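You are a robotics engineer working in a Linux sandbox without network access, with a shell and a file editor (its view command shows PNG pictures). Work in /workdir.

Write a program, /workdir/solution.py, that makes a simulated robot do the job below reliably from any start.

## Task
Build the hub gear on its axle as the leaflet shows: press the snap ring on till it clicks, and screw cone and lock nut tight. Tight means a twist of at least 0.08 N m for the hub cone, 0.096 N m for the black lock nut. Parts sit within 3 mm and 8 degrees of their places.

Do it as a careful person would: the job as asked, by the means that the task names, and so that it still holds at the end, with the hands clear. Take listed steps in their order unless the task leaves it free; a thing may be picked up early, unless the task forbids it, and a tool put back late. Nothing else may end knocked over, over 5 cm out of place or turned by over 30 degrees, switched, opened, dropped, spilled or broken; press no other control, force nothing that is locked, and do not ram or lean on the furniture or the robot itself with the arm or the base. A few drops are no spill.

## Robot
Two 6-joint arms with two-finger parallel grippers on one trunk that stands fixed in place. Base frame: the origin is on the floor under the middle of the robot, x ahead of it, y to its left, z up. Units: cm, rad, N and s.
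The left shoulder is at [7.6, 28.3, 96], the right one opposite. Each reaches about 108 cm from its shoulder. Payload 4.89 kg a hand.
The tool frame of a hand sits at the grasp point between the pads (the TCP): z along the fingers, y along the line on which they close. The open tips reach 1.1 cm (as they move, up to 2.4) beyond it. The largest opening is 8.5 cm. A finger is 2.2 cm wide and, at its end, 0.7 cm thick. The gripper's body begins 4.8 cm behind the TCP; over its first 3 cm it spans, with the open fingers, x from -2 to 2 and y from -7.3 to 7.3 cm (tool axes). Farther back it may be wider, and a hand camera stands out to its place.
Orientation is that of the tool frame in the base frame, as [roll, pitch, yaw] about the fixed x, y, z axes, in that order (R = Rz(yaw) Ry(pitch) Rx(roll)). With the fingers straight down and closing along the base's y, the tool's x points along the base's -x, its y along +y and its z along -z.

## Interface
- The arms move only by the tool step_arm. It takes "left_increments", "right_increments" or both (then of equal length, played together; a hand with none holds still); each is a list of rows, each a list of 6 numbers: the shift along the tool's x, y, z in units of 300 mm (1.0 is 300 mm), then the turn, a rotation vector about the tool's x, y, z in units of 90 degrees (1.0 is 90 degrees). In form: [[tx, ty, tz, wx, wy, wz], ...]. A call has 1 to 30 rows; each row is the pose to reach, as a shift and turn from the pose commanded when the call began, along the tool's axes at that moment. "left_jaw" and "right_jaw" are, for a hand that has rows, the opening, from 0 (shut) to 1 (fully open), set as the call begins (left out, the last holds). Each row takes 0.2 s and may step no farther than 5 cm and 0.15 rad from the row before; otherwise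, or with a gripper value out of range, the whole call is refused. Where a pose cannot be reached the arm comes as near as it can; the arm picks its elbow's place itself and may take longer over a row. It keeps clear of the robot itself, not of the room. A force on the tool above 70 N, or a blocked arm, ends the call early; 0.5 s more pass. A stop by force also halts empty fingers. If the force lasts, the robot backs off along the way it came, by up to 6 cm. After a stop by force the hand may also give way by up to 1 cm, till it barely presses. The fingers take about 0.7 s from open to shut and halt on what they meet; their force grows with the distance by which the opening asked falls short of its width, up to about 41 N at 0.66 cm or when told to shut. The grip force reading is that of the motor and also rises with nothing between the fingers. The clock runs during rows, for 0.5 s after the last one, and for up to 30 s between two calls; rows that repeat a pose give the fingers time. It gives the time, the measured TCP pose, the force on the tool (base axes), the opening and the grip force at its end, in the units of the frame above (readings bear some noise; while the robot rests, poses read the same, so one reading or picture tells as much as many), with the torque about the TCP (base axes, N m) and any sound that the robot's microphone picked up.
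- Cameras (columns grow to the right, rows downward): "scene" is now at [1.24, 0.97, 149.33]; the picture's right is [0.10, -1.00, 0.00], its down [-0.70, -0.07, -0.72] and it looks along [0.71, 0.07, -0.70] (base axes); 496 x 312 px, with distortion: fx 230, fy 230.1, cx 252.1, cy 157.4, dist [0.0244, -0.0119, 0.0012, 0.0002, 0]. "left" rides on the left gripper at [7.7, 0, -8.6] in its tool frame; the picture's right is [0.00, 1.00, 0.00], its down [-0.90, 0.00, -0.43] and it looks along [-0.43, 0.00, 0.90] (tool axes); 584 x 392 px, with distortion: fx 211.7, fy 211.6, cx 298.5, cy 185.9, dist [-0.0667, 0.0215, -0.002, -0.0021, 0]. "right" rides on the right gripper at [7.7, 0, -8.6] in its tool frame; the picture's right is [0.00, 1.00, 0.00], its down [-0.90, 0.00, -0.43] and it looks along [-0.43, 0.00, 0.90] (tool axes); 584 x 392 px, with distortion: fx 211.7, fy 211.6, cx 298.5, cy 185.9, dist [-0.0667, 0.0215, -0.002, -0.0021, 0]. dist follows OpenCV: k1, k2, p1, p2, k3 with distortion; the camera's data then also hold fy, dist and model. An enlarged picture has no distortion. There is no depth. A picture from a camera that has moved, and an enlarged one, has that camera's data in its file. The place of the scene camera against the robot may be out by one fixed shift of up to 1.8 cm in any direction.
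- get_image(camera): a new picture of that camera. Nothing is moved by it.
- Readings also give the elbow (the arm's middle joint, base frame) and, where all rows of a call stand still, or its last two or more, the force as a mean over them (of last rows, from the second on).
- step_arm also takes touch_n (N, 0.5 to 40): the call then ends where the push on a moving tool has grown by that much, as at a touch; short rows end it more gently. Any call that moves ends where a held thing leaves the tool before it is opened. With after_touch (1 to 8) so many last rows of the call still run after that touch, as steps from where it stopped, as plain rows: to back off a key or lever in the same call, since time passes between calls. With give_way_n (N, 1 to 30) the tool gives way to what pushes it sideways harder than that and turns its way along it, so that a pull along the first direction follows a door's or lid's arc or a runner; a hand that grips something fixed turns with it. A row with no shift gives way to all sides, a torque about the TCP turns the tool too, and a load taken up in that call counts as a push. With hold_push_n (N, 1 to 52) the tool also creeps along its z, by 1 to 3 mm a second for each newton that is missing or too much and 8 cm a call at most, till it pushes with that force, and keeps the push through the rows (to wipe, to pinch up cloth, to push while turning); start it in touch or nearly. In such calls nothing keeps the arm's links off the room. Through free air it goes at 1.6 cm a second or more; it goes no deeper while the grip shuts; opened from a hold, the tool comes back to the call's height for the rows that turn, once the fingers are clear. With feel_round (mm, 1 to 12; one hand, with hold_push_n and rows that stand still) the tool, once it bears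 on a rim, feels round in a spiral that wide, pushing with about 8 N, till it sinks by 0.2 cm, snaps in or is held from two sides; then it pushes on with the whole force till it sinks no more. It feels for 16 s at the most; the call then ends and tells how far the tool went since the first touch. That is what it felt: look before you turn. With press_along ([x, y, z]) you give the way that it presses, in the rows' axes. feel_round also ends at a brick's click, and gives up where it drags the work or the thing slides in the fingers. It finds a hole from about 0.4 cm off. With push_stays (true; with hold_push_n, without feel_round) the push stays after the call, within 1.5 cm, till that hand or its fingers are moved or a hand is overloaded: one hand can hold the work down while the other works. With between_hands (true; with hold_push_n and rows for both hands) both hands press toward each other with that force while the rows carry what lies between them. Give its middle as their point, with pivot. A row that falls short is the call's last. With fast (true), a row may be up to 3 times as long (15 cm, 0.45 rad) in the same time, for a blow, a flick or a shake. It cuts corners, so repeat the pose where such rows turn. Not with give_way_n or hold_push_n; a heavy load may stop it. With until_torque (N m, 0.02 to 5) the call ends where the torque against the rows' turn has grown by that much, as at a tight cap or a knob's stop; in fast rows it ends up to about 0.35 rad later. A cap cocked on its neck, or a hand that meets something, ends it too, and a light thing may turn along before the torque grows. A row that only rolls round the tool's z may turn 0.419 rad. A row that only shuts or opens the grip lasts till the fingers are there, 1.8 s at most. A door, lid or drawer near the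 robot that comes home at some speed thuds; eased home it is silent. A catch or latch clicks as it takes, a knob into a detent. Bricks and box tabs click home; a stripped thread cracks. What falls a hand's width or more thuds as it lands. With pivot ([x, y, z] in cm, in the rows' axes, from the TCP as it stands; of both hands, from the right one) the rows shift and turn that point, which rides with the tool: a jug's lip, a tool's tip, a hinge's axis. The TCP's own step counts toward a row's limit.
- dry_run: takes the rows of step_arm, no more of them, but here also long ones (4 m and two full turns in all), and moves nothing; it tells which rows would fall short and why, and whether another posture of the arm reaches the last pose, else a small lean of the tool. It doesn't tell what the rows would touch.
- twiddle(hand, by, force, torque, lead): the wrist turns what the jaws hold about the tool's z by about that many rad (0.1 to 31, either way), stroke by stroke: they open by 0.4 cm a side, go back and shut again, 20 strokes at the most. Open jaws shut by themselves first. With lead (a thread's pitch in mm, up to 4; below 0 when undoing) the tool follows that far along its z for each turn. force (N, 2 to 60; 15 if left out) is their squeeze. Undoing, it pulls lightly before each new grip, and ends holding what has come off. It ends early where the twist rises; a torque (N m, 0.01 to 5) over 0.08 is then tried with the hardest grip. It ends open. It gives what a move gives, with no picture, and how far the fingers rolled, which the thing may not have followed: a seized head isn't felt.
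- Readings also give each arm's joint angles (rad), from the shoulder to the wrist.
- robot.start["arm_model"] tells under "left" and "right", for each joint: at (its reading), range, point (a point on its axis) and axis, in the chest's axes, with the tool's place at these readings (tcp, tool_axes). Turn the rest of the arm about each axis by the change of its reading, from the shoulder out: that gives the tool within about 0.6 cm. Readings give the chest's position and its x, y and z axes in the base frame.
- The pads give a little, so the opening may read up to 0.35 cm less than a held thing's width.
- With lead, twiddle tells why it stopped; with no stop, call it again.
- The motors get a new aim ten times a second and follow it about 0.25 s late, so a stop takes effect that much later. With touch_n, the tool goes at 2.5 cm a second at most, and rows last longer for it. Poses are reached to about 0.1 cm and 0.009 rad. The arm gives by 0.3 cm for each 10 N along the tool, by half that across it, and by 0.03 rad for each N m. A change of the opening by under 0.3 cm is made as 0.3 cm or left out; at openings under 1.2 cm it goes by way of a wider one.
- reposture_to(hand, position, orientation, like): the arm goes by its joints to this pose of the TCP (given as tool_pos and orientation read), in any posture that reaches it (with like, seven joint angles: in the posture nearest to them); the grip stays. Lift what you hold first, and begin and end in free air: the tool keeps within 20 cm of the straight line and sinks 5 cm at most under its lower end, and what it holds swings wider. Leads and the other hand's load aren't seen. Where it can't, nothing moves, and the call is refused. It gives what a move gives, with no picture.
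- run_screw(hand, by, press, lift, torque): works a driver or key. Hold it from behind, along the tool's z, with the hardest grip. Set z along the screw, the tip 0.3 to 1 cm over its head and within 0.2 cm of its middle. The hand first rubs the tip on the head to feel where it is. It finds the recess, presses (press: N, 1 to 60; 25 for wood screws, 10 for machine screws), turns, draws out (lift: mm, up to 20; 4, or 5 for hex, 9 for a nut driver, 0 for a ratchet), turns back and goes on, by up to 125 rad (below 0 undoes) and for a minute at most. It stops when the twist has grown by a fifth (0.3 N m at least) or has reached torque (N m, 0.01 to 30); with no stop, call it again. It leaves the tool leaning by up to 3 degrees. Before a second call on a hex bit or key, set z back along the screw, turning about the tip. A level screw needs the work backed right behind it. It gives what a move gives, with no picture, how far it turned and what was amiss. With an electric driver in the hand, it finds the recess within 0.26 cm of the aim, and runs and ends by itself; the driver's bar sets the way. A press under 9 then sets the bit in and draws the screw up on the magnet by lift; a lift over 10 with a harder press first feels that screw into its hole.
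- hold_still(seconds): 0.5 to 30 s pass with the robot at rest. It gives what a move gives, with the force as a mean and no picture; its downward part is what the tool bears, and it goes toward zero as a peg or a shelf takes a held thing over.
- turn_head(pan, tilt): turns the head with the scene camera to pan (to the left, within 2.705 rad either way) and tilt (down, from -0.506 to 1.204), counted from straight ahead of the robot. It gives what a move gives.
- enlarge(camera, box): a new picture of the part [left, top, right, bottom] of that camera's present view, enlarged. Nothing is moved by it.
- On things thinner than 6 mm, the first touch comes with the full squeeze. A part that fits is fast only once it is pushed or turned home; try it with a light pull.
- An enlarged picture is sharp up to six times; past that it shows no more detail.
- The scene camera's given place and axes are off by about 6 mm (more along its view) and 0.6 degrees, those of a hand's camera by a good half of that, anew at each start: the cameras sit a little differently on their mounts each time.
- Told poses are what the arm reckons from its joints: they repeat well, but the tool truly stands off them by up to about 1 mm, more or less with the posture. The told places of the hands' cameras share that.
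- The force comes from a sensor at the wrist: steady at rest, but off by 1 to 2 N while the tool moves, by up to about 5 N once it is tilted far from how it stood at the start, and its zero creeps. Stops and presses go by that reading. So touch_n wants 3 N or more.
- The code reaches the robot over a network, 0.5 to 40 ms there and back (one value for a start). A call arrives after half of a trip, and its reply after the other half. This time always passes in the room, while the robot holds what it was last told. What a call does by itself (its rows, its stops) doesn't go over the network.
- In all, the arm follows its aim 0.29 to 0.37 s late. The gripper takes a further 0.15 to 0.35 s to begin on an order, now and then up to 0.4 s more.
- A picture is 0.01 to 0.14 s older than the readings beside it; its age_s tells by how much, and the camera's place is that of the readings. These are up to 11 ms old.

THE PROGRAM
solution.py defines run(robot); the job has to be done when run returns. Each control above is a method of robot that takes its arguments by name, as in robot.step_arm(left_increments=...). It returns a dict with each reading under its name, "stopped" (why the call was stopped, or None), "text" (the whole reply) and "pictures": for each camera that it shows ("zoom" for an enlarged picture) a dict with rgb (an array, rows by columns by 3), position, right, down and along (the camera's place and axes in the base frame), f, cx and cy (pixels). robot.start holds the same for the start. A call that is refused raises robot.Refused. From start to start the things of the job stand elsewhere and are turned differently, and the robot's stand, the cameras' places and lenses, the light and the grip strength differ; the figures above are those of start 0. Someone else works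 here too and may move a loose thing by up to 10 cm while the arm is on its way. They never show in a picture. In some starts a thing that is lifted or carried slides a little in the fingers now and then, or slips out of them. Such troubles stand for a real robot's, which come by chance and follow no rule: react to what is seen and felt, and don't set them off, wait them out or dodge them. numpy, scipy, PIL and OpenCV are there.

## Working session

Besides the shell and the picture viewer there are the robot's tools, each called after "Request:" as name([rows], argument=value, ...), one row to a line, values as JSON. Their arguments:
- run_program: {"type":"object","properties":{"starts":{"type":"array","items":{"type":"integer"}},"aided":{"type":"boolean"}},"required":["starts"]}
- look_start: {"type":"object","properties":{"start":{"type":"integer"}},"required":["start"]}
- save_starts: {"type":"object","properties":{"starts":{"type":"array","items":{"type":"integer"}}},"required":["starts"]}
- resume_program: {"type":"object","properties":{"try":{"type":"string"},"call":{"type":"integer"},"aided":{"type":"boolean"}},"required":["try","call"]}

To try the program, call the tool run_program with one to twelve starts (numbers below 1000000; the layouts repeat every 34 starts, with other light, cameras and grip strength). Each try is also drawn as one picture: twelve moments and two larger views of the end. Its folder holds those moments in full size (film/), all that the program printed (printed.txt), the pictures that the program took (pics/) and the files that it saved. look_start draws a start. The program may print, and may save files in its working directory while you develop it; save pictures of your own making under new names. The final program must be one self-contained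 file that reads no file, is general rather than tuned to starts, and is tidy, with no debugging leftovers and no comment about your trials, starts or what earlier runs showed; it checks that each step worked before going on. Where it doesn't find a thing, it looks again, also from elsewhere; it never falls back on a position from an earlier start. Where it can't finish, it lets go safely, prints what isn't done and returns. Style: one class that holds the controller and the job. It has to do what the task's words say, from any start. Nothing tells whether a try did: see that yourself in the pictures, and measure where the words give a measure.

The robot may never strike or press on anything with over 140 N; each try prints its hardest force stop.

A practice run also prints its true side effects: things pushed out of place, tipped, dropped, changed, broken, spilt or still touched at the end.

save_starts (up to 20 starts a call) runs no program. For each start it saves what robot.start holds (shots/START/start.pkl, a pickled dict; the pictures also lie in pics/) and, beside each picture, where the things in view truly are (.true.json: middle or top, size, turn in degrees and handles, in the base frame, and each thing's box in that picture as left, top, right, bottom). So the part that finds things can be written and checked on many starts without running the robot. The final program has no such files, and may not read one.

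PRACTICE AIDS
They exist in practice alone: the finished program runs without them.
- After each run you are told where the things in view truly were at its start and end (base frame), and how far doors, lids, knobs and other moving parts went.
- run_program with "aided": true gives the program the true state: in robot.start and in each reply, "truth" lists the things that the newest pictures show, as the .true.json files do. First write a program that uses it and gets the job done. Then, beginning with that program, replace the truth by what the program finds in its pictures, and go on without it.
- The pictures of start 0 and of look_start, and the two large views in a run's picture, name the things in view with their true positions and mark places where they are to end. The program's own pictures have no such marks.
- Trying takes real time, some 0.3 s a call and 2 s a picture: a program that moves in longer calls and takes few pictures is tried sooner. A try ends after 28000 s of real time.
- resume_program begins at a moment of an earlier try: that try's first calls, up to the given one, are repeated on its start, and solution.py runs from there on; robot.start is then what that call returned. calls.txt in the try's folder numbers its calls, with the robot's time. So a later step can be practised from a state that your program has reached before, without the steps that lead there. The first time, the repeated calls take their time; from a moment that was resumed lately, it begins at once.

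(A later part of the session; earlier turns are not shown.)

```bash
cd /workdir && cat src/d_vision.py src/e_hand.py
```

```text
# ---------------------------------------------------------------- pictures

def find_edges(rgb, blur=1.0):
    """Sub-pixel edge points of a picture and the angles of their normals."""
    image = cv2.GaussianBlur(np.sqrt(rgb.astype(np.float32) + 10), (0, 0), blur)
    gx, gy = (cv2.Scharr(image, cv2.CV_32F, *order) / 32 for order in ((1, 0), (0, 1)))
    xx, yy, xy = (gx * gx).sum(2), (gy * gy).sum(2), (gx * gy).sum(2)
    angle = 0.5 * np.arctan2(2 * xy, xx - yy)
    strength = np.sqrt(np.hypot(xx - yy, 2 * xy))
    v, u = np.indices(strength.shape, dtype=np.float32)
    du, dv = np.cos(angle), np.sin(angle)
    far_back, back, on, far_on = (
        cv2.remap(strength, u + k * du, v + k * dv, cv2.INTER_LINEAR, borderMode=cv2.BORDER_REPLICATE)
        for k in (-3, -1, 1, 3))
    grain = max(1.4 * np.percentile(strength, 30), 0.02)
    ridge = (strength > back) & (strength >= on) & (strength > 2.0 * grain + np.minimum(far_back, far_on))
    _, labels, stats, _ = cv2.connectedComponentsWithStats(ridge.astype(np.uint8))
    ridge &= (stats[labels, cv2.CC_STAT_AREA] >= 8) | (strength > 7 * grain)
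    step = 0.5 * (back - on)[ridge] / (back + on - 2 * strength)[ridge]
    return np.column_stack([u[ridge] + step * du[ridge], v[ridge] + step * dv[ridge]]), angle[ridge]


def make_view(picture, fix, offset):
    """A picture without distortion, with its edges and its camera's told and corrected pose."""
    rgb = np.ascontiguousarray(picture["rgb"], np.uint8)
    f, cx, cy = picture["f"], picture["cx"], picture["cy"]
    if picture.get("dist") is not None:
        lens = np.array([[f, 0, cx], [0, picture.get("fy", f), cy], [0, 0, 1]])
        ideal = np.array([[f, 0, cx], [0, f, cy], [0, 0, 1]])
        maps = cv2.initUndistortRectifyMap(lens, np.array(picture["dist"], float), None, ideal,
                                           rgb.shape[1::-1], cv2.CV_32FC1)
        rgb = cv2.remap(rgb, *maps, cv2.INTER_CUBIC, borderMode=cv2.BORDER_REPLICATE)
    told = shifted(told_camera(picture), offset)
    points, angles = find_edges(rgb)
    return Record(rgb=rgb, f=f, centre=np.array([cx, cy]) - 0.5, size=np.array(rgb.shape[1::-1]), told=told,
                  camera=told @ fix, points=points, angles=angles, blind=np.zeros(rgb.shape[:2], np.uint8),
                  screens=[], trees={}, maps={})


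def told_camera(picture):
    axes = np.column_stack([picture["right"], picture["down"], picture["along"]])
    return pose(picture["position"], Rotation.from_matrix(axes).as_rotvec())


def pixels(view, points):
    """Where points given in the camera's frame lie in the picture."""
    return view.f * points[..., :2] / np.maximum(points[..., 2:], 0.3) + view.centre


def project(view, points):
    return pixels(view, apply(inverse(view.camera), points))


def on_plane(view, uv, z):
    """The points at height z that lie at these pixels."""
    flat = (np.asarray(uv, float) - view.centre) / view.f
    rays = flat @ view.camera[:3, :2].T + view.camera[:3, 2]
    return view.camera[:3, 3] + rays * (z - view.camera[2, 3]) / np.minimum(rays[..., 2:], -1e-3)


def in_sight(view, uv):
    inside = ((uv > 3) & (uv < view.size - 4)).all(-1)
    u, v = np.clip(np.rint(uv), 0, view.size - 1).astype(int).T
    return inside & (view.blind[v, u] == 0)


def outline(view, form, relative):
    """The edges of a shape at a pose in the camera's frame: points, pixels and their normals' angles."""
    rows = seen_edges(form, inverse(relative)[:3, 3])
    points = apply(relative, rows[:, :3])
    uv = pixels(view, points)
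    keep = in_sight(view, uv)
    for other, T in view.screens:
        into = inverse(T) @ view.camera
        keep &= ~hidden(other.tubes, apply(into, points), into[:3, 3])
    rows, uv = rows[keep], uv[keep]
    along = pixels(view, apply(relative, rows[:, :3] + 0.01 * rows[:, 3:])) - uv
    return rows[:, :3], uv, np.arctan2(along[:, 0], -along[:, 1])


def nearest_edges(view, uv, angles, reach):
    """For each pixel the nearest edge point that runs the same way, and whether one lies within reach."""
    def keyed(where, angle):
        return np.column_stack([where, around(1.3 * reach, 2 * angle)])

    if not len(uv) or not len(view.points):
        return uv, np.zeros(len(uv), bool)
    if reach not in view.trees:
        view.trees[reach] = cKDTree(keyed(view.points, view.angles))
    distance, index = view.trees[reach].query(keyed(uv, angles), distance_upper_bound=reach)
    found = np.isfinite(distance)
    return view.points[np.where(found, index, 0)], found


def edge_maps(view, cell):
    """Per direction, a coarse picture of how near an edge of that direction is."""
    if cell not in view.maps:
        width, height = view.size // cell + 2
        u, v = np.clip(np.rint(view.points / cell), 0, None).astype(int).T
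        maps = []
        for k in range(12):
            mine = np.abs(wrap(view.angles - k * np.pi / 12, np.pi)) < 0.3
            free = np.ones((height, width), np.uint8)
            free[v[mine], u[mine]] = 0
            near = np.exp(-0.4 * np.minimum(cv2.distanceTransform(free, cv2.DIST_L2, 3), 9) ** 2)
            maps.append(near - 0.7 * cv2.blur(near, (13, 13)))
        view.maps[cell] = np.array(maps)
    return view.maps[cell]


def all_round(angles, counts):
    """The sum of counts for edges at these angles, lessened as they run one way: a straight line counts nothing."""
    return np.sqrt(np.abs(counts.sum(-1) ** 2 - np.abs(counts @ np.exp(2j * angles)) ** 2))


def slide(view, form, T, span, cell=2, count=1):
    """Slides a shape's outline up to span pixels over a picture; gives the best (score, pose) pairs."""
    _, uv, angles = outline(view, form, inverse(view.camera) @ T)
    if len(uv) < 10:
        return []
    chosen = np.linspace(0, len(uv) - 1, min(len(uv), 120)).astype(int)
    maps, n = edge_maps(view, cell), int(span / cell) + 1
    sums = np.zeros((12, 2 * n + 1, 2 * n + 1), np.float32)
    directions = np.rint(angles[chosen] * 12 / np.pi).astype(int) % 12
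    for (u, v), k in zip(np.rint(uv[chosen] / cell).astype(int).tolist(), directions.tolist()):
        patch = maps[k, max(v - n, 0):v + n + 1, max(u - n, 0):u + n + 1]
        top, left = max(n - v, 0), max(n - u, 0)
        sums[k, top:top + patch.shape[0], left:left + patch.shape[1]] += patch
    total = all_round(np.arange(12) * np.pi / 12, np.maximum(sums, 0).transpose(1, 2, 0))
    middle = apply(T, [0, 0, form.height / 2])
    found = []
    for _ in range(count):
        v, u = np.unravel_index(total.argmax(), total.shape)
        there = on_plane(view, project(view, middle) + cell * np.array([u - n, v - n]), middle[2])
        found.append((total[v, u] / len(chosen), shifted(T, there - middle)))
        total[max(v - 2, 0):v + 3, max(u - 2, 0):u + 3] = -np.inf
    return found


def fit(sightings, slack, reaches=(5, 5, 3, 3, 2, 2, 1.5, 1.5)):
    """Finds the numbers x that lay outlines on edges.

    sightings(x) lists (view, shape, pose in the camera's frame); slack is how far each x may well be from 0.
    """
    slack = np.asarray(slack, float)
    x, free = np.zeros(len(slack)), np.flatnonzero(slack)
    for reach in reaches:
        nudged = [sightings(x + 1e-4 * np.eye(len(x))[i]) for i in free]
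        normal, pull = np.diag(slack[free] ** -2.0), -x[free] / slack[free] ** 2
        for k, (view, form, relative) in enumerate(sightings(x)):
            points, uv, angles = outline(view, form, relative)
            edge, found = nearest_edges(view, uv, angles, reach)
            points, uv, across = points[found], uv[found], around(1, angles[found])
            miss = ((edge[found] - uv) * across).sum(1)
            slope = np.column_stack([((pixels(view, apply(other[k][2], points)) - uv) * across).sum(1) / 1e-4
                                     for other in nudged])
            weight = 0.3 / (1 + (miss / (0.35 * reach)) ** 2) / reach
            normal += slope.T @ (slope * weight[:, None])
            pull += slope.T @ (miss * weight)
        x[free] += np.linalg.solve(normal, pull)
    return x


def match(sightings):
    """The share of the outlines that lies on edges."""
    matched = whole = 0.0
    for view, form, relative in sightings:
        _, uv, angles = outline(view, form, relative)
        matched += all_round(angles, nearest_edges(view, uv, angles, 1.5)[1])
        whole += all_round(angles, np.ones(len(angles)))
    return matched / max(whole, 20)


def ranked(found):
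    return sorted(found, key=lambda pair: -pair[0])


def best(found):
    return ranked(found)[0]


def nudge(T, x, height=0.0):
    """A pose shifted by x[:3] and turned by x[3:] about the point at this height on its own z."""
    middle = apply(T, [0, 0, height])
    return pose(middle + x[:3], x[3:6]) @ shifted(T, -middle)


def settle(views, form, T, slack, **options):
    """Refines a part's pose in some views; gives (match, pose)."""
    def sightings(x):
        return [(view, form, inverse(view.camera) @ nudge(T, x, form.height / 2)) for view in views]

    x = fit(sightings, slack, **options)
    return match(sightings(x)), nudge(T, x, form.height / 2)


def kept_in_range(view, form, T, guess):
    """One view tells the distance of a small part poorly: moves its pose along the ray toward the guess."""
    middle = apply(T, UP * form.height / 2)
    ray = unit(middle - view.camera[:3, 3])
    weights, trust = ray / np.square([0.08, 0.08, 0.12]), (form.radius / (0.14 + 3 * form.wire)) ** 2
    return shifted(T, ray * (weights @ (apply(guess, UP * form.height / 2) - middle)) / (weights @ ray + trust))


def locate(views, form, guess, slack, span=0.4):
    """Finds a shape within span of a guessed pose; gives (match, pose)."""
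    scale = views[0].f / apply(inverse(views[0].camera), guess[:3, 3])[2]
    cell = int(np.clip(scale / 22, 2, 5))
    starts = [guess] + [T for _, T in slide(views[0], form, guess, span * scale, cell, count=2)]
    reaches = (2.5 * cell, 2.5 * cell, 1.5 * cell, 1.5 * cell, cell, cell, 2, 1.5)
    return best(settle(views, form, T, slack, reaches=reaches) for T in starts)


# ---------------------------------------------------------------- the hand and its surroundings

PAD = 1.1
OPEN = 8.5
SMALL_LEANS = np.radians([0, 2, 4, 7, 10, 14, 19, 25])
CORNERS = np.array([[x, y, z] for x in (-1, 1) for y in (-1, 1) for z in (-1, 1)], float)


def other(hand):
    return HANDS[1 - HANDS.index(hand)]


def tip_reach(opening):
    """How far the fingertips stand beyond the TCP."""
    return np.sqrt(5.75 ** 2 - (opening / 2 - 0.57) ** 2) - 3.32


def facing(heading, lean=0.0):
    """The hand pointing down, its fingers leaning toward heading; at heading 0 the camera is on the -x side."""
    return pose(turn=[0, 0, heading]) @ pose(turn=[0, np.pi - lean, 0])


def block(x0, x1, y0, y1, z0, z1):
    return pose([(x0 + x1) / 2, (y0 + y1) / 2, (z0 + z1) / 2]), np.abs([x1 - x0, y1 - y0, z1 - z0]) / 2


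def finger_blocks(opening):
    """The fingers and their links as boxes (pose, half sizes) in the tool frame."""
    y, tip = opening / 2, tip_reach(opening)
    blocks = []
    for s in (-1, 1):
        root, end = np.array([0, s * 1.32, -7.76]), np.array([0, s * (y + 0.75), tip - 4.45])
        link = pose((root + end) / 2, [np.arctan2(root[1] - end[1], end[2] - root[2]), 0, 0])
        blocks += [block(-PAD, PAD, s * y, s * (y + 0.75), tip - 3.75, tip),
                   block(-0.8, 0.8, s * (y + 0.7), s * (y + 1.4), tip - 3.75, tip - 1.2),
                   block(-1.4, 1.4, s * (y + 0.2), s * (y + 2.2), tip - 5.2, tip - 3.7),
                   block(-1.4, 1.4, s * (y + 1.5), s * (y + 3.2), tip - 8.0, tip - 4.4),
                   block(-1.4, 1.4, s * 2.5, s * max(y + 3.3, 5.2), -10.0, tip - 7.5),
                   (link, np.array([1.95, 0.6, 3.4]))]
    return blocks + [block(-2.0, 2.0, -3.8, 3.8, -8.5, -6.2), block(-2.0, 2.0, -1.5, 1.5, -6.2, -4.8)]


HAND_BLOCKS = [block(-3.8, 3.8, -4.0, 4.0, -30.0, -8.3), block(-5.9, -3.0, -2.6, 2.6, -12.5, -7.7),
               block(6.1, 9.9, -2.6, 2.6, -12.0, -7.6), block(3.5, 6.5, -1.5, 1.5, -13.0, -9.7)]


def packed(blocks):
    """Boxes as arrays for quick distance checks."""
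    return Record(into=np.array([inverse(T) for T, _ in blocks]), half=np.array([half for _, half in blocks]),
                  corners=np.vstack([apply(T, CORNERS * half) for T, half in blocks]))


def gap_to(boxes, points):
    """The smallest distance between boxes and points; below 0 where they overlap."""
    if not len(points):
        return np.inf
    beyond = np.abs(boxes.into[:, :3, :3] @ points.T + boxes.into[:, :3, 3:]) - boxes.half[..., None]
    return beyond.max(1).min()


def within(points, area, margin=0.0):
    x, y = points[..., 0], points[..., 1]
    return (x > area[0] - margin) & (x < area[1] + margin) & (y > area[2] - margin) & (y < area[3] + margin)


def ground(points, margin=0.0):
    """The height of bench, board or the stand's foot under points, in the board's frame."""
    raised = within(points, BOARD_AREA, margin) | within(points, OTHER_BOARD_AREA, margin)
    return np.where(raised, FOOT_HEIGHT * within(points, FOOT_AREA, margin), -BOARD_THICKNESS)


def grid(x0, x1, y0, y1, step):
    x, y = np.meshgrid(np.linspace(x0, x1, int((x1 - x0) / step) + 2), np.linspace(y0, y1, int((y1 - y0) / step) + 2))
    return np.column_stack([x.ravel(), y.ravel()])


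def easel_points(y0, y1):
    """Points on a leaning leaflet and the two sides of its prop."""
    x, z = grid(9, 26, -1, 25, 1.5).T
    sides = [np.column_stack([x, np.full(len(x), y), z])[x > 8.8 + 0.55 * z] for y in (y0, y1)]
    return np.vstack([on_leaflet(grid(0, 31.5, y0, y1, 1.2)) - [0.2, 0, 0], *sides])


PEG_POINTS = hull_points([tube(0, p.peg[0], 0, p.peg[1], p.home[:2, 3]) for p in PARTS])
EDGE_POINTS = np.vstack([path(level(rectangle(*area), 0), spacing=0.35)[:, :3]
                         for area in (BOARD_AREA, OTHER_BOARD_AREA)])
FOOT_POINTS = np.vstack([level(grid(*FOOT_AREA, 0.7), z) for z in np.linspace(0, FOOT_HEIGHT, 3)])
CLAMP_POINTS = hull_points([tube(0, 1.5, 2.2, 3.5), tube(0, 1.1, 3.5, 4.2), tube(0, 0.8, 2.2, 3.5, (2, 0))])
LEAFLET_POINTS = easel_points(-21.6, 21.6)
OTHER_LEAFLET_POINTS = easel_points(-66.0, -36.5)
OTHER_KIT_POINTS = np.vstack([level(grid(-12, 6, -60, -39.5, 1.5), z) for z in (0, 2.5)])


def cover(mask, view, points):
    """Marks in a mask what a convex thing with these points covers of a view."""
    uv = np.clip(project(view, points), -2e4, 2e4)
    cv2.fillConvexPoly(mask, cv2.convexHull(uv.astype(np.int32)), 1)


def blind_fingers(view, tool, opening):
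    """Marks where the hand's own fingers cover a picture."""
    view.blind[:] = 0
    view.hand = tool, opening
    for T, half in finger_blocks(opening):
        cover(view.blind, view, apply(tool @ T, CORNERS * (half + 0.04)))


# ---------------------------------------------------------------- finding loose parts

CELL = 0.15
CELLS = np.dstack(np.meshgrid(np.arange(BENCH_AREA[0] - 3, BENCH_AREA[1], CELL),
                              np.arange(BENCH_AREA[2], BENCH_AREA[3] + 3, CELL), indexing="ij"))


def unlike_wood(views, board, known):
    """A map over CELLS: 1 where the tint is not that of board or bench, 0 where it is, nan where nothing shows.

    known lists the points of things that are left out."""
    floor = ground(CELLS)
    points = apply(board, np.dstack([CELLS, floor + 0.5]))
    total, weight = np.zeros(floor.shape), np.zeros(floor.shape)
    for view in views:
        mask = view.blind.copy()
        for thing in known:
            cover(mask, view, thing)
        u, v = np.moveaxis(project(view, points).astype(np.float32), 2, 0)
        seen = cv2.remap(1 - cv2.dilate(mask, np.ones((9, 9), np.uint8)), u, v, cv2.INTER_NEAREST) > 0
        seen &= within(CELLS, BENCH_AREA, -0.3)
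        logs = np.log(cv2.GaussianBlur(view.rgb.astype(np.float32), (0, 0), 2) + 4)
        tint = cv2.remap(logs - logs.mean(2, keepdims=True), u, v, cv2.INTER_LINEAR)
        kinds = [seen & (floor == height) for height in np.unique(floor)]
        woods = [np.median(tint[kind], axis=0) for kind in kinds if kind.sum() > 300]
        if woods:
            odd = np.min([np.linalg.norm(tint[seen] - wood, axis=1) for wood in woods], axis=0)
            steep = unit(view.camera[:3, 3] - points[seen])[:, 2] ** 8
            total[seen] += steep * np.clip(odd / 0.08 - 0.6, 0, 1)
            weight[seen] += steep
    return total / np.where(weight > 0, weight, np.nan)


def spots_in(chart, radius, count):
    """Where on such a map a thing of this radius may lie, the likeliest first."""
    def mean_within(inner, outer):
        n = int(outer / CELL)
        distance = CELL * np.hypot(*np.mgrid[-n:n + 1, -n:n + 1])
        kernel = ((distance >= inner) & (distance <= outer)).astype(float)
        shown = cv2.filter2D(np.isfinite(chart).astype(float), -1, kernel)
        return cv2.filter2D(np.nan_to_num(chart), -1, kernel) / np.maximum(shown, 0.7 * kernel.sum())

    score, spots = mean_within(0.4 * radius, radius + 0.1) - 0.6 * mean_within(radius + 0.4, radius + 1.2), []
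    while len(spots) < count and score.max() > 0.12:
        spots.append(CELLS[np.unravel_index(score.argmax(), score.shape)])
        score[np.linalg.norm(CELLS - spots[-1], axis=2) < 1.6 * radius + 0.4] = 0
    return spots


def set_down(form, T):
    """A pose in the board's frame, raised or lowered till the part rests on board or bench."""
    points = apply(T, form.hull)
    return shifted(T, UP * (ground(points, -0.15) - points[:, 2]).max())


def attitudes(form):
    """Ways in which a part may be turned, coarsely."""
    spins = {1: 4, 4: 5, 6: 3}.get(form.fold, 1)
    for tilt, count in ((0, 1), (18, 8), (38, 12), (62, 12), (90, 16), (120, 12), (150, 8), (180, 1)):
        for x, y in around(np.radians(tilt), np.arange(count) * 2 * np.pi / count):
            for k in range(spins):
                yield pose(turn=[x, y, 0]) @ pose([0, 0, -form.height / 2], UP * 2 * np.pi * k / spins / max(form.fold, 1))


def recognise(views, board, form, spot, span=1.3):
    """Tries a shape in all attitudes at a spot on the board; gives (match, pose)."""
    def worth(found):
        shown = sum(len(outline(view, form, inverse(view.camera) @ found[1])[0]) for view in views)
        return (found[0] - 0.02 * lean_of(found[1])) * shown ** 0.35

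    point = apply(board, [*spot, ground(spot) + 0.6])
    rim = point + level(around(form.radius, np.arange(12) * np.pi / 6), 0)
    shares = [(in_sight(view, project(view, rim)).mean() * unit(view.camera[:3, 3] - point)[2], view) for view in views]
    views = [view for share, view in ranked(shares)[:4] if share > 0.4]
    if not views:
        return 0.0, pose(point)
    eye = views[0].camera[:3, 3]
    scale = views[0].f / apply(inverse(views[0].camera), point)[2]
    cell, hits = int(np.clip(scale / 12, 2, 6)), []
    for turn in attitudes(form):
        for score, T in slide(views[0], form, board @ set_down(form, shifted(turn, [*spot, 0])), span * scale, cell):
            ray = eye - apply(T, UP * form.height / 2)
            rise = (board @ set_down(form, inverse(board) @ T) - T)[2, 3]
            hits.append((score - 0.02 * lean_of(T), shifted(T, ray * rise / ray[2])))
    slack = [1, 1, 0.4, 0.3, 0.3, 0.3]
    starts = ranked(hits)[:5] + ranked(hit for hit in hits if lean_of(hit[1]) < 0.8)[:4] + hits[:1]
    fits = [settle(views, form, settle(views[:1], form, T, slack, reaches=(3 * cell, 2 * cell, cell))[1], slack,
                   reaches=(5 * cell, 4 * cell, *WIDE)) for _, T in starts]
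    if form.wire:
        middle = apply(inverse(board) @ max(fits, key=worth)[1], UP * form.height / 2)
        for (x, y), spin in product(around(np.pi / 2, np.arange(12) * np.pi / 12), np.arange(5) * 0.4 * np.pi):
            T = pose([*middle[:2], ground(middle) + form.radius], [x, y, 0]) @ pose(-UP * form.height / 2, UP * spin)
            fits.append(settle(views, form, board @ T, slack, reaches=WIDE))
    score, T = max(fits, key=worth)
    standing = best(settle(views, form, board @ set_down(form, inverse(board) @ upright(start)), [1, 1, 0.1, 0, 0, 0.3],
                           reaches=(4 * cell, *WIDE)) for start in (T, hits[0][1]))
    return standing if form.wire and abs(T[2, 2]) > 0.9 else max((standing, (score - 0.04, T)), key=worth)


# ---------------------------------------------------------------- grips

def fitting_grips(part):
    """Ways to hold a part across its y so that it can go on the axle: (cost, width, the tool in the part's frame)."""
    fingers = packed(finger_blocks(part.width + 0.2))
    heights = [z for z in part.low + np.array([0, 0.12, 0.25, 0.5]) if z <= max(part.low, part.shoulder - 0.36)]
    for lean in np.radians([0, 5, -5, 10, -10, 16, -16, 23, -23, 30, -30, 37, -37, 45, -45, -55]):
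        corner = np.sign(lean) * PAD
        usual = corner * min(abs(lean) / 0.7, 0.7)
        offsets = ((0, usual), (0.3, usual - 0.35), (0.5, usual + 0.35), (3, -0.3 * corner))
        for (extra, offset), z in product(offsets, heights + [0.02] * (part.low < 0)):
            grip = pose(UP * z) @ facing(0, lean) @ pose([-offset, 0, -tip_reach(part.width)])
            if abs(offset) < 0.85 and gap_to(fingers, apply(inverse(grip), part.form.hull)) > 0.02:
                yield extra + 3 * abs(lean) + 12 * max(lean - 0.15, 0) + 3 * (z - part.low), part.width, grip


def rough_grips(part):
    """Ways to hold a part from any side, only to set it down elsewhere."""
    _, radius, z0, z1 = max(part.form.tubes, key=lambda ring: ring[1])[:4]
    for extra, width, z in ((0, part.width, (max(part.low, 0) + part.shoulder) / 2), (1.5, 2 * radius, (z0 + z1) / 2)):
        fingers = packed(finger_blocks(width + 0.2))
        for lean, offset, depth in product(np.radians(np.arange(-180, 180, 15)), (0, 0.75, -0.75), (0.45, 0.2)):
            grip = pose(UP * z) @ facing(0, lean) @ pose([-offset, 0, depth - tip_reach(width)])
            if gap_to(fingers, apply(inverse(grip), part.form.hull)) > 0.02:
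                yield extra + 2 * abs(lean + 0.4) + abs(offset) - 3 * depth, width, grip


def all_turns(part, grips):
    """These grips in all their turns about the bore, the best first."""
    turns = [pose(turn=UP * angle) for angle in np.linspace(0, 2 * np.pi, part.flats or 24, endpoint=False)]
    return [(cost, width, turn @ grip) for cost, width, grip in sorted(grips, key=lambda way: way[0]) for turn in turns]
```

```bash
cd /workdir && cat src/f_motion.py src/g_sight.py
```

```text
# ---------------------------------------------------------------- the robot and the job

class HubBuilder:
    """Controls both arms and builds the hub. A step that did not work raises RuntimeError."""

    def __init__(self, robot):
        self.robot = robot
        self.reading = dict(robot.start)
        self.arm = {hand: self.arm_sizes(robot.start["arm_model"][hand]) for hand in HANDS}
        self.fix = {camera: np.eye(4) for camera in (*HANDS, "scene")}
        self.offset = {camera: np.zeros(3) for camera in (*HANDS, "scene")}
        self.mount = {hand: inverse(self.tool(hand)) @ told_camera(robot.start["pictures"][hand]) for hand in HANDS}
        self.aim = {hand: self.tool(hand) for hand in HANDS}
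        self.aim_weight = dict.fromkeys(HANDS, 1)
        self.board = self.stand = self.leaflet = None
        self.where = {}
        self.built = []
        self.missed = []
        self.held = dict.fromkeys(HANDS)
        self.parked = set()
        self.sounds = ""

    # ------------------------------------------------------------ arms

    def arm_sizes(self, model):
        points, axis = np.array(model["point"]), np.array(model["axis"][1])
        upper, lower = (np.linalg.norm(np.cross(points[b] - points[a], axis)) for a, b in ((1, 3), (3, 4)))
        wrist = abs((points[6] - points[5]) @ model["axis"][5])
        tool_z = np.array(model["tool_axes"])[2]
        length = (np.array(model["tcp"]) - points[5]) @ tool_z
        return Record(base=points[0] + self.reading["chest position"], span=upper + lower, wrist=wrist,
                      side=(points[5] - points[0]) @ axis, tool=length, roll=model["range"][6][1])

    def posture(self, hand, T):
        """The reach that an arm has to spare at a pose, the roll of its last joint and its two wrist points."""
        arm, z = self.arm[hand], T[:3, 2]
        outer = T[:3, 3] - arm.tool * z - arm.base
        heading = np.arctan2(outer[1], outer[0]) - np.arcsin(arm.side / max(np.hypot(*outer[:2]), 20))
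        s, c = np.sin(heading), np.cos(heading)
        link = unit([-z[2] * c, -z[2] * s, z[0] * c + z[1] * s])
        inner = outer - arm.wrist * link
        return Record(spare=arm.span - np.hypot(inner[0] * c + inner[1] * s, inner[2]),
                      roll=np.arctan2(link @ T[:3, 1], -link @ T[:3, 0]), outward=np.array([c, s, 0]),
                      wrists=arm.base + np.array([outer, inner]))

    def spare(self, hand, *poses):
        """The least reach to spare at these poses; below 0 if one cannot be taken."""
        postures = [self.posture(hand, T) for T in poses]
        return min(p.spare if abs(p.roll) < self.arm[hand].roll - 0.12 else -1.0 for p in postures)

    def tool(self, hand):
        return pose(self.reading[f"{hand}_tool_pos"] + self.offset[hand],
                    Rotation.from_euler("xyz", self.reading[f"{hand}_orientation"]).as_rotvec())

    def opening(self, hand):
        return float(np.clip(self.reading[f"{hand}_gripper_width"], 0, OPEN))

    def force(self, hand):
        return np.array(self.reading[f"{hand}_contact_force"], float)

    def order(self, control, **arguments):
        try:
            reply = getattr(self.robot, control)(**arguments)
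        except self.robot.Refused as refusal:
            raise RuntimeError(f"the robot refused a move: {refusal}") from refusal
        self.reading.update(reply)
        self.sounds += reply.get("heard", "")
        return reply

    def follow(self, hand, poses, jaw=None, **options):
        """Leads a hand through poses, one a row; gives the last reply."""
        self.parked.discard(hand)
        if jaw is not None:
            options[f"{hand}_jaw"] = float(np.clip(jaw / OPEN, 0, 1))
        for first in range(0, len(poses), 30):
            rows = [self.aim[hand], *poses[first:first + 30]]
            steps = [inverse(rows[0]) @ T for T in rows[1:]]
            options[f"{hand}_increments"] = [np.r_[T[:3, 3] / 30, turn_of(T) / (np.pi / 2)].tolist() for T in steps]
            reply = self.order("step_arm", **options)
            self.track_aim(hand, rows, reply["stopped"], {"hold_push_n", "give_way_n"} & set(options))
            if reply["stopped"]:
                break
        return reply

    def track_aim(self, hand, rows, stopped, yielded):
        """Keeps track of the commanded pose, from which the next rows count. Each move ends a little off it."""
        tool, aim = self.tool(hand), rows[-1]
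        if stopped:
            self.aim[other(hand)], self.aim_weight[other(hand)] = self.tool(other(hand)), 0
        if stopped and "row's line" in stopped and not yielded:
            between = [blend(a, b, share) for a, b in zip(rows, rows[1:]) for share in np.linspace(0, 1, 20)]
            aim = min(between, key=lambda T: apart(T, tool))
        elif stopped or yielded or apart(aim, tool) > 0.3 + 0.04 * np.linalg.norm(self.force(hand)):
            aim, self.aim_weight[hand] = tool, 1
        elif apart(rows[0], aim) > 0.5 and np.linalg.norm(self.force(hand)) < 2.5:
            self.aim_weight[hand] = min(self.aim_weight[hand] + 1, 15, 1 + 100 / apart(rows[0], aim))
            aim = blend(aim, tool, 1 / self.aim_weight[hand])
        self.aim[hand] = aim

    def line(self, hand, start, goal, step=3.0):
        """Poses from start to goal that end gently, keep within reach and roll the way the last joint can."""
        rolls = [self.posture(hand, T).roll for T in (start, goal)]
        swing = np.cross(start[:3, 2], goal[:3, 2])
        swing = unit(swing) * np.arctan2(np.linalg.norm(swing), start[:3, 2] @ goal[:3, 2])
        shift = goal[:3, 3] - start[:3, 3]
        turning = np.linalg.norm(swing) + abs(rolls[1] - rolls[0]) + np.linalg.norm(shift[:2]) / 60
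        count = int(1.25 * max(np.linalg.norm(shift) / step, turning / 0.13)) + 2
        speeds = np.minimum(1, np.minimum(np.arange(1, count + 1) / 2, np.arange(count, 0, -1) / 3))
        poses = []
        for share in np.cumsum(speeds)[:-1] / speeds.sum():
            T = placed(pose(turn=swing * share) @ start, start[:3, 3] + shift * share)
            here = self.posture(hand, T)
            T = shifted(T, here.outward * min(here.spare - 0.3, 0))
            poses.append(T @ pose(turn=[0, 0, rolls[0] + (rolls[1] - rolls[0]) * share - here.roll]))
        return poses + [goal]

    def move(self, hand, goal, step=3.0, **options):
        reply = self.follow(hand, self.line(hand, self.aim[hand], goal, step), **options)
        if "held thing" in (reply["stopped"] or "") and not self.held[hand]:
            self.follow(hand, self.line(hand, self.aim[hand], goal, step), **options)

    def set_jaw(self, hand, opening):
        self.follow(hand, [self.aim[hand]], jaw=opening)

    def things(self, without=None):
        """The points of each thing whose place is known."""
        return [apply(self.stand, CLAMP_POINTS), apply(self.stand, AXLE.hull),
                apply(self.board @ self.leaflet, LEAFLET_POINTS), apply(self.board, OTHER_LEAFLET_POINTS),
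                apply(self.board, OTHER_KIT_POINTS),
                *(apply(T, PART[name].form.hull) for name, T in self.where.items() if name != without)]

    def obstacles(self, without=None, near=None):
        """Points on all that a hand must keep clear of, everywhere or while it works near a pose."""
        points = np.vstack([apply(self.board, PEG_POINTS), apply(self.board, EDGE_POINTS),
                            apply(self.stand, FOOT_POINTS), *self.things(without)])
        return points if near is None else points[np.hypot(*(points - near[:3, 3])[:, :2].T) < 30]

    def hand_boxes(self, *openings, load=None):
        blocks = [b for opening in openings for b in finger_blocks(opening)] + HAND_BLOCKS
        if load:
            radius, height = load.part.form.radius, load.part.form.height
            blocks.append((load.pose @ pose([0, 0, height / 2]), np.array([radius, radius, height / 2])))
        return packed(blocks)

    def height_of(self, T, boxes):
        """How far the hand at a pose is above board and bench."""
        corners = apply(inverse(self.board) @ T, boxes.corners)
        return (corners[:, 2] - ground(corners, 0.05)).min()

    def clearance(self, T, boxes, points):
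        """How far the hand at a pose is from the points and from board and bench."""
        near = apply(inverse(T), points)
        near = near[((near > boxes.corners.min(0) - 3) & (near < boxes.corners.max(0) + 3)).all(1)]
        return min(gap_to(boxes, near), self.height_of(T, boxes))

    def is_free(self, hand, poses, boxes, points, margin):
        for T in poses:
            wrists = self.posture(hand, T).wrists
            if (self.clearance(T, boxes, points) < margin
                    or np.linalg.norm(points[:, None] - wrists, axis=2).min() < 7.0):
                return False
        return True

    def travel(self, hand, goal, jaw=None):
        """Brings a hand to a pose through free air, by the lowest way that is clear."""
        self.park(other(hand))
        poses = self.route(hand, goal, jaw or self.opening(hand))
        reply = self.follow(hand, poses, jaw=jaw)
        if "held thing" in (reply["stopped"] or ""):
            raise RuntimeError("it slipped out of the fingers")
        if reply["stopped"] or np.linalg.norm(self.tool(hand)[:3, 3] - goal[:3, 3]) > 1.0:
            raise RuntimeError(f"the {hand} hand did not get where it was sent")

    def route(self, hand, goal, opening):
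        """Rows to a goal that keep their distance from all things, also while the fingers move."""
        start, points, load = self.aim[hand], self.obstacles(), self.held[hand]
        early = self.hand_boxes(*np.linspace(self.opening(hand), opening, 4), load=load)
        late = self.hand_boxes(opening, load=load)
        ends = [(T, self.clearance(T, boxes, points) - 0.1) for T, boxes in ((start, early), (goal, late))]
        routes = [[]]
        for height, line in ((0, None), (6, None), (10, None), (10, -3), (14, -3), (18, None), (19, -3), (23, -8)):
            a, b = (self.drawn_back(hand, T, max(height + self.board[2, 3], start[2, 3], goal[2, 3]), line)
                    for T in (start, goal))
            turning = [self.drawn_back(hand, placed(T, at[:3, 3]), at[2, 3]) for T, at in ((a, b), (b, a))]
            routes += [[b], [a], [a, b], *([a, T, b] for T in turning)]
        for margin, growth, wait in ((1.5, 0.3, 0), (0.6, 0.1, 9), (0.25, 0, 9)):
            for route in routes:
                stops, poses = [start, *route, goal], [start] * wait
                poses += [T for a, b in zip(stops, stops[1:]) if apart(a, b) > 0.01 for T in self.line(hand, a, b)]
                if all(self.is_free(hand, [T], early if k < 9 else late, points,
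                                    min(margin, *(gap + growth * np.linalg.norm((T - E)[:3, 3]) for E, gap in ends)))
                       for k, T in enumerate(poses)):
                    return poses + [goal]
        raise RuntimeError(f"there is no free way for the {hand} hand")

    def drawn_back(self, hand, T, height, line=None):
        """A pose raised to a height, brought before a line on the board and into the arm's reach."""
        T = shifted(T, UP * (height - T[2, 3]))
        if line is not None:
            T = shifted(T, self.board[:3, 0] * min(line - apply(inverse(self.board), T[:3, 3])[0], 0))
        here = self.posture(hand, T)
        return shifted(T, here.outward * min(here.spare - 1.0, 0))

    def park(self, hand):
        """Takes a hand up and out to its own side."""
        if hand in self.parked:
            return
        start, side = self.aim[hand], np.sign(self.arm[hand].base[1])
        goal = placed(facing(0), self.arm[hand].base + [46, 6 * side, 10])
        stops = [start, self.drawn_back(hand, start, max(start[2, 3], goal[2, 3] - 9)), goal]
        self.follow(hand, [T for a, b in zip(stops, stops[1:]) for T in self.line(hand, a, b, 4.0)])
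        self.parked.add(hand)

    # ------------------------------------------------------------ looking

    def camera_pose(self, hand, T):
        return T @ self.mount[hand] @ self.fix[hand]

    def enlarged(self, camera, where, point, radius):
        """An enlarged view, by a camera at that pose, of what lies within radius of a point."""
        lens = self.robot.start["pictures"][camera]
        size = np.array(lens["rgb"].shape[1::-1], float)
        x, y, depth = apply(inverse(where), point)
        flat = np.array([x, y]) / depth
        half = size / 2 * np.clip(2 * lens["f"] * radius * (1 + 0.6 * flat @ flat) / depth / size[1], 1 / 6, 1)
        middle = lens["f"] * flat * (1 + lens["dist"][0] * min(flat @ flat, 1)) + [lens["cx"], lens["cy"]]
        middle = np.clip(middle, half, size - half)
        box = np.rint([*(middle - half), *(middle + half)]).astype(int).tolist()
        picture = self.order("enlarge", camera=camera, box=box)["pictures"]["zoom"]
        return make_view(picture, self.fix[camera], self.offset[camera])

    def look(self, hand, point, radius):
        view = self.enlarged(hand, self.camera_pose(hand, self.tool(hand)), point, radius)
        blind_fingers(view, self.tool(hand), self.opening(hand))
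        return view

    def find_board(self):
        """Finds the board and its leaflet roughly, with the head's camera."""
        for pan in (self.reading["head pan, tilt"][0], 0.0, 0.35, -0.35):
            self.order("turn_head", pan=pan, tilt=0.7)
            picture = self.order("get_image", camera="scene")["pictures"]["scene"]
            view = make_view(picture, self.fix["scene"], self.offset["scene"])
            hits = [hit for x, y in grid(55, 111, -56, 56, 14.1) for yaw in np.radians(np.arange(-33, 34, 3))
                    for hit in slide(view, BOARD, pose([x, y, BENCH_HEIGHT + BOARD_THICKNESS], UP * yaw), 20)]
            slack = [5, 5, 0, 0, 0, 0.1]
            board = best(settle([view], BOARD, T, slack, reaches=WIDE) for _, T in ranked(hits)[:12])[1]
            view = self.enlarged("scene", view.camera, apply(board, [6, 0, 8]), 30)
            score, self.board = settle([view], BOARD, board, slack, reaches=WIDE)
            leaflet = best(settle([view], LEAFLET, self.board @ pose([0, y, 0]), [2, 5, 0.5, 0, 0, 0.05], reaches=WIDE)
                           for y in range(-12, 13))[1]
            self.note("board", view, BOARD, self.board, score, (inverse(self.board) @ leaflet)[:3, 3])
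            if score > 0.35:
                self.stand = self.board
                self.leaflet = inverse(self.board) @ leaflet
                self.leaflet[:3, 3] = min(self.leaflet[0, 3], 0), self.leaflet[1, 3], 0
                return
        raise RuntimeError("the board with the kit is not in sight")

    def close_in(self, hand):
        """Corrects the board's pose by the parts on their pegs, seen from well above."""
        side = np.sign(self.arm[hand].base[1])
        for x, distance in ((-6, 34), (-9, 38), (-3, 31)):
            point = apply(self.board, [x, 19 * side, 0])
            self.view_from(hand, point, UP - 0.25 * self.board[:3, 0], distance, yaw_of(self.board))
            view = self.look(hand, point, 13)
            score, board = 0, self.board
            for span in (7, 2):
                score, board = best(locate([view], PEGGED, pose(point, UP * yaw) @ shifted(board, -point),
                                           [2, 2, 1, 0, 0, 0.05], span) for yaw in np.linspace(-0.06, 0.06, 7))
            self.note("close", view, PEGGED, board, score, (inverse(self.board) @ board)[:3, 3])
            if score > 0.4:
                self.board = self.stand = board
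                return
        raise RuntimeError("the parts are not on their pegs")

    def map_bench(self):
        """Finds the board and sets both hand cameras by it; gives their views."""
        for hand in HANDS:
            self.park(hand)
        self.find_board()
        self.close_in("right")
        views = self.survey("right")
        self.board = self.stand = self.calibrate("right", views)
        more = self.survey("left")
        self.offset["left"] = (self.board - self.calibrate("left", more))[:3, 3]
        self.aim["left"] = shifted(self.aim["left"], self.offset["left"])
        for view in more:
            view.camera = shifted(view.camera, self.offset["left"])
        return views + more

    def view_from(self, hand, point, toward, distance, heading=None, lean=None):
        """Moves an empty hand so that its camera sees a point from about that direction and distance."""
        points, boxes, now = self.obstacles(), self.hand_boxes(OPEN, 3.0), self.tool(hand)
        roll = self.posture(hand, now).roll
        inward = unit((self.arm[hand].base - point) * [1, 1, 0])
        choices = []
        for turn in np.radians(np.arange(-180, 180, 20)):
            for tilt in (-0.4, -0.2, 0, 0.2, 0.4, 0.6):
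                T = facing(turn, -tilt)
                camera = self.camera_pose(hand, T)
                for farther, aslant in ((0, 0), (4, 0), (0, 0.25), (9, 0), (4, 0.25), (4, 0.5), (9, 0.5), (14, 0.3)):
                    direction = unit(unit(toward) + aslant * inward)
                    x, y, depth = -direction @ camera[:3, :3]
                    if abs(x) > 0.5 * depth or not -0.6 * depth < y < (0.3 * depth - 0.8 * abs(x)):
                        continue
                    goal = shifted(T, point + direction * (distance + farther) - camera[:3, 3])
                    wish = (abs(self.posture(hand, goal).roll - roll) if heading is None
                            else 6 * abs(wrap(turn - heading)))
                    wish += abs(tilt) if lean is None else 8 * abs(tilt + lean)
                    choices.append((wish + 0.3 * farther + 8 * aslant + abs(x), len(choices), goal))
        for _, _, goal in sorted(choices):
            if (self.spare(hand, goal) > 0.8 and goal[2, 3] > self.board[2, 3] + 6
                    and self.is_free(hand, [goal], boxes, points, 2.5)):
                return self.travel(hand, goal, jaw=OPEN)
        raise RuntimeError(f"the {hand} camera cannot get a view")

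    def survey(self, hand):
        """Views of a hand's half of the board, some with the hand turned and leaning."""
        side, views, mounts = np.sign(self.arm[hand].base[1]), [], []
        spots = [(x, y * side, 0, None) for k, y in enumerate((30, 18, 6)) for x in (-11.5, -1.5, 8.5)[::(-1) ** k]]
        spots += [(x, y * side, heading * side, lean) for x, y, heading, lean in (
            (-7, 12, -0.5, 0.3), (-8, 20, -1.5, 0), (-7, 14, 0, -0.4), (-8, 22, 1.2, 0.2), (-7, 13, 1.8, 0), (-7, 18, 2.6, -0.4))]
        for x, y, heading, lean in spots:
            point = apply(self.board, [x, y, 0])
            camera = self.camera_pose(hand, facing(heading, lean or 0))
            try:
                if lean is None:
                    self.view_from(hand, point, UP, 24, yaw_of(self.board))
                else:
                    self.view_from(hand, point, 0.15 * camera[:3, 1] - camera[:3, 2], 17, heading, lean)
            except RuntimeError:
                continue
            views.append(self.look(hand, point, 7))
            mounts.append(inverse(self.tool(hand)) @ views[-1].told)
        if views:
            mean = np.mean(mounts, axis=0)
            self.mount[hand] = pose(mean[:3, 3], turn_of(mean))
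        return views

    def calibrate(self, hand, views):
        """Finds how a hand's camera sits on its mount, from the parts on their pegs; gives the board's pose."""
        seen = []
        for view in views:
            for p in LANDMARKS:
                top = UP * p.form.height
                if in_sight(view, project(view, apply(self.board @ p.home, [top])))[0]:
                    score, T = locate([view], p.form, self.board @ p.home, [0.3, 0.3, 0.5, 0, 0, 0], 1.5)
                    if score > 0.45:
                        seen.append((view, apply(p.home, top), project(view, apply(T, top))))
        if len(seen) < 10:
            raise RuntimeError(f"the {hand} camera does not show the parts on their pegs")

        def board(x):
            return nudge(self.board, [*x[6:9], 0, 0, x[9]])

        def misses(x):
            rows = [pixels(view, apply(inverse(view.told @ pose(x[:3], x[3:6])) @ board(x), point)) - uv
                    for view, point, uv in seen]
            return np.r_[np.ravel(rows), x[:3] / 1.2, x[3:6] / 0.016,
                         (board(x)[2, 3] - BENCH_HEIGHT - BOARD_THICKNESS) / 0.15]

        result = least_squares(misses, np.zeros(10), loss="soft_l1")
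        x = result.x
        self.log("calibrated", hand, x, len(seen), result.fun.std(), np.abs(result.fun).max())
        self.fix[hand] = pose(x[:3], x[3:6])
        for view in views:
            view.camera = view.told @ self.fix[hand]
            blind_fingers(view, *view.hand)
        return board(x)


    # ------------------------------------------------------------ finding parts

    def nearest_hand(self, point):
        return min(HANDS, key=lambda hand: np.linalg.norm(point - self.arm[hand].base) + 5 * (hand in self.parked))

    def take_stock(self, views):
        """Notes where the parts lie; those that have left their pegs are told apart, the large ones first."""
        self.where = {p.name: self.board @ p.home for p in LANDMARKS}
        for names in (LOOSE[:4], LOOSE[4:]):
            chart = unlike_wood(views, self.board, self.things())
            options = [[recognise(views, self.board, form, spot) for spot in spots_in(chart, form.radius, 5)]
                       + [(0.2, None)] for form in (PART[name].form for name in names)]
            choices = [choice for choice in product(*options)
                       if all(np.linalg.norm((a - b)[:2, 3]) > 1.7
                              for a, b in combinations([T for _, T in choice if T is not None], 2))]
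            choice = max(choices, key=lambda pairs: sum(score for score, _ in pairs))
            self.where.update({name: T for name, (_, T) in zip(names, choice) if T is not None})
            for name, (score, T) in zip(names, choice): self.log("stock", name, score, T is not None and ((inverse(self.board) @ T)[:3, 3], np.degrees(lean_of(T))))

    def views_of(self, spots, directions, distance, radius):
        """Views of spots on the board from directions, both in its frame, as far as the arms can get them."""
        views = []
        for spot, direction in product(spots, directions):
            point = apply(self.board, [*spot, ground(spot) + 0.6])
            hand = self.nearest_hand(point)
            try:
                self.view_from(hand, point, self.board[:3, :3] @ direction, distance)
            except RuntimeError:
                continue
            views.append(self.look(hand, point, radius))
        return views

    def likely_spots(self, part, last):
        """Where to look for a part: where it was last seen, then round there, then all over the bench."""
        centre = apply(inverse(self.board) @ last, UP * part.form.height / 2)[:2]
        yield centre
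        for spots in (centre + grid(-9, 9, -7, 7, 15), grid(-11, 9, -33, 29, 13)):
            spots = sorted(np.clip(spots, [-12, -36], [11, 30]), key=lambda spot: spot[1])
            views = self.views_of(spots, [UP], 27, 9)
            found = spots_in(unlike_wood(views, self.board, self.things()), part.form.radius, 6)
            for score, spot in ranked((recognise(views, self.board, part.form, spot)[0], spot) for spot in found)[:3]:
                self.log("candidate", spot, score)
                if score > 0.18:
                    yield spot

    def find(self, part):
        """Looks closely at a part that lies on the bench, and searches for it if it is not where it was."""
        for spot in self.likely_spots(part, self.where.pop(part.name, self.board @ part.home)):
            directions = [[0.2, 0, 1], [-0.35, 0.5, 1], [-0.35, -0.5, 1]]
            views = self.views_of([spot], directions, 17, part.form.radius + 1.4)
            for view in views:
                view.screens = [(PART[name].form, T) for name, T in self.where.items()
                                if np.linalg.norm((inverse(self.board) @ T)[:2, 3] - spot) < 6]
            score, T = recognise(views, self.board, part.form, spot)
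            for view in views: self.note("find " + part.name, view, part.form, T, score, (inverse(self.board) @ T)[:3, 3], np.degrees(lean_of(T)))
            if score > 0.35 - part.form.wire:
                self.where[part.name] = T
                return
        raise RuntimeError(f"the {part.name} is not to be found")

    def find_neighbours(self, part):
        """Looks anew at the loose parts near this one, in case one has been moved into the way."""
        for name in set(LOOSE) & set(self.where) - {part.name, *self.built}:
            if np.linalg.norm((self.where[name] - self.where[part.name])[:3, 3]) < 15:
                self.find(PART[name])
```

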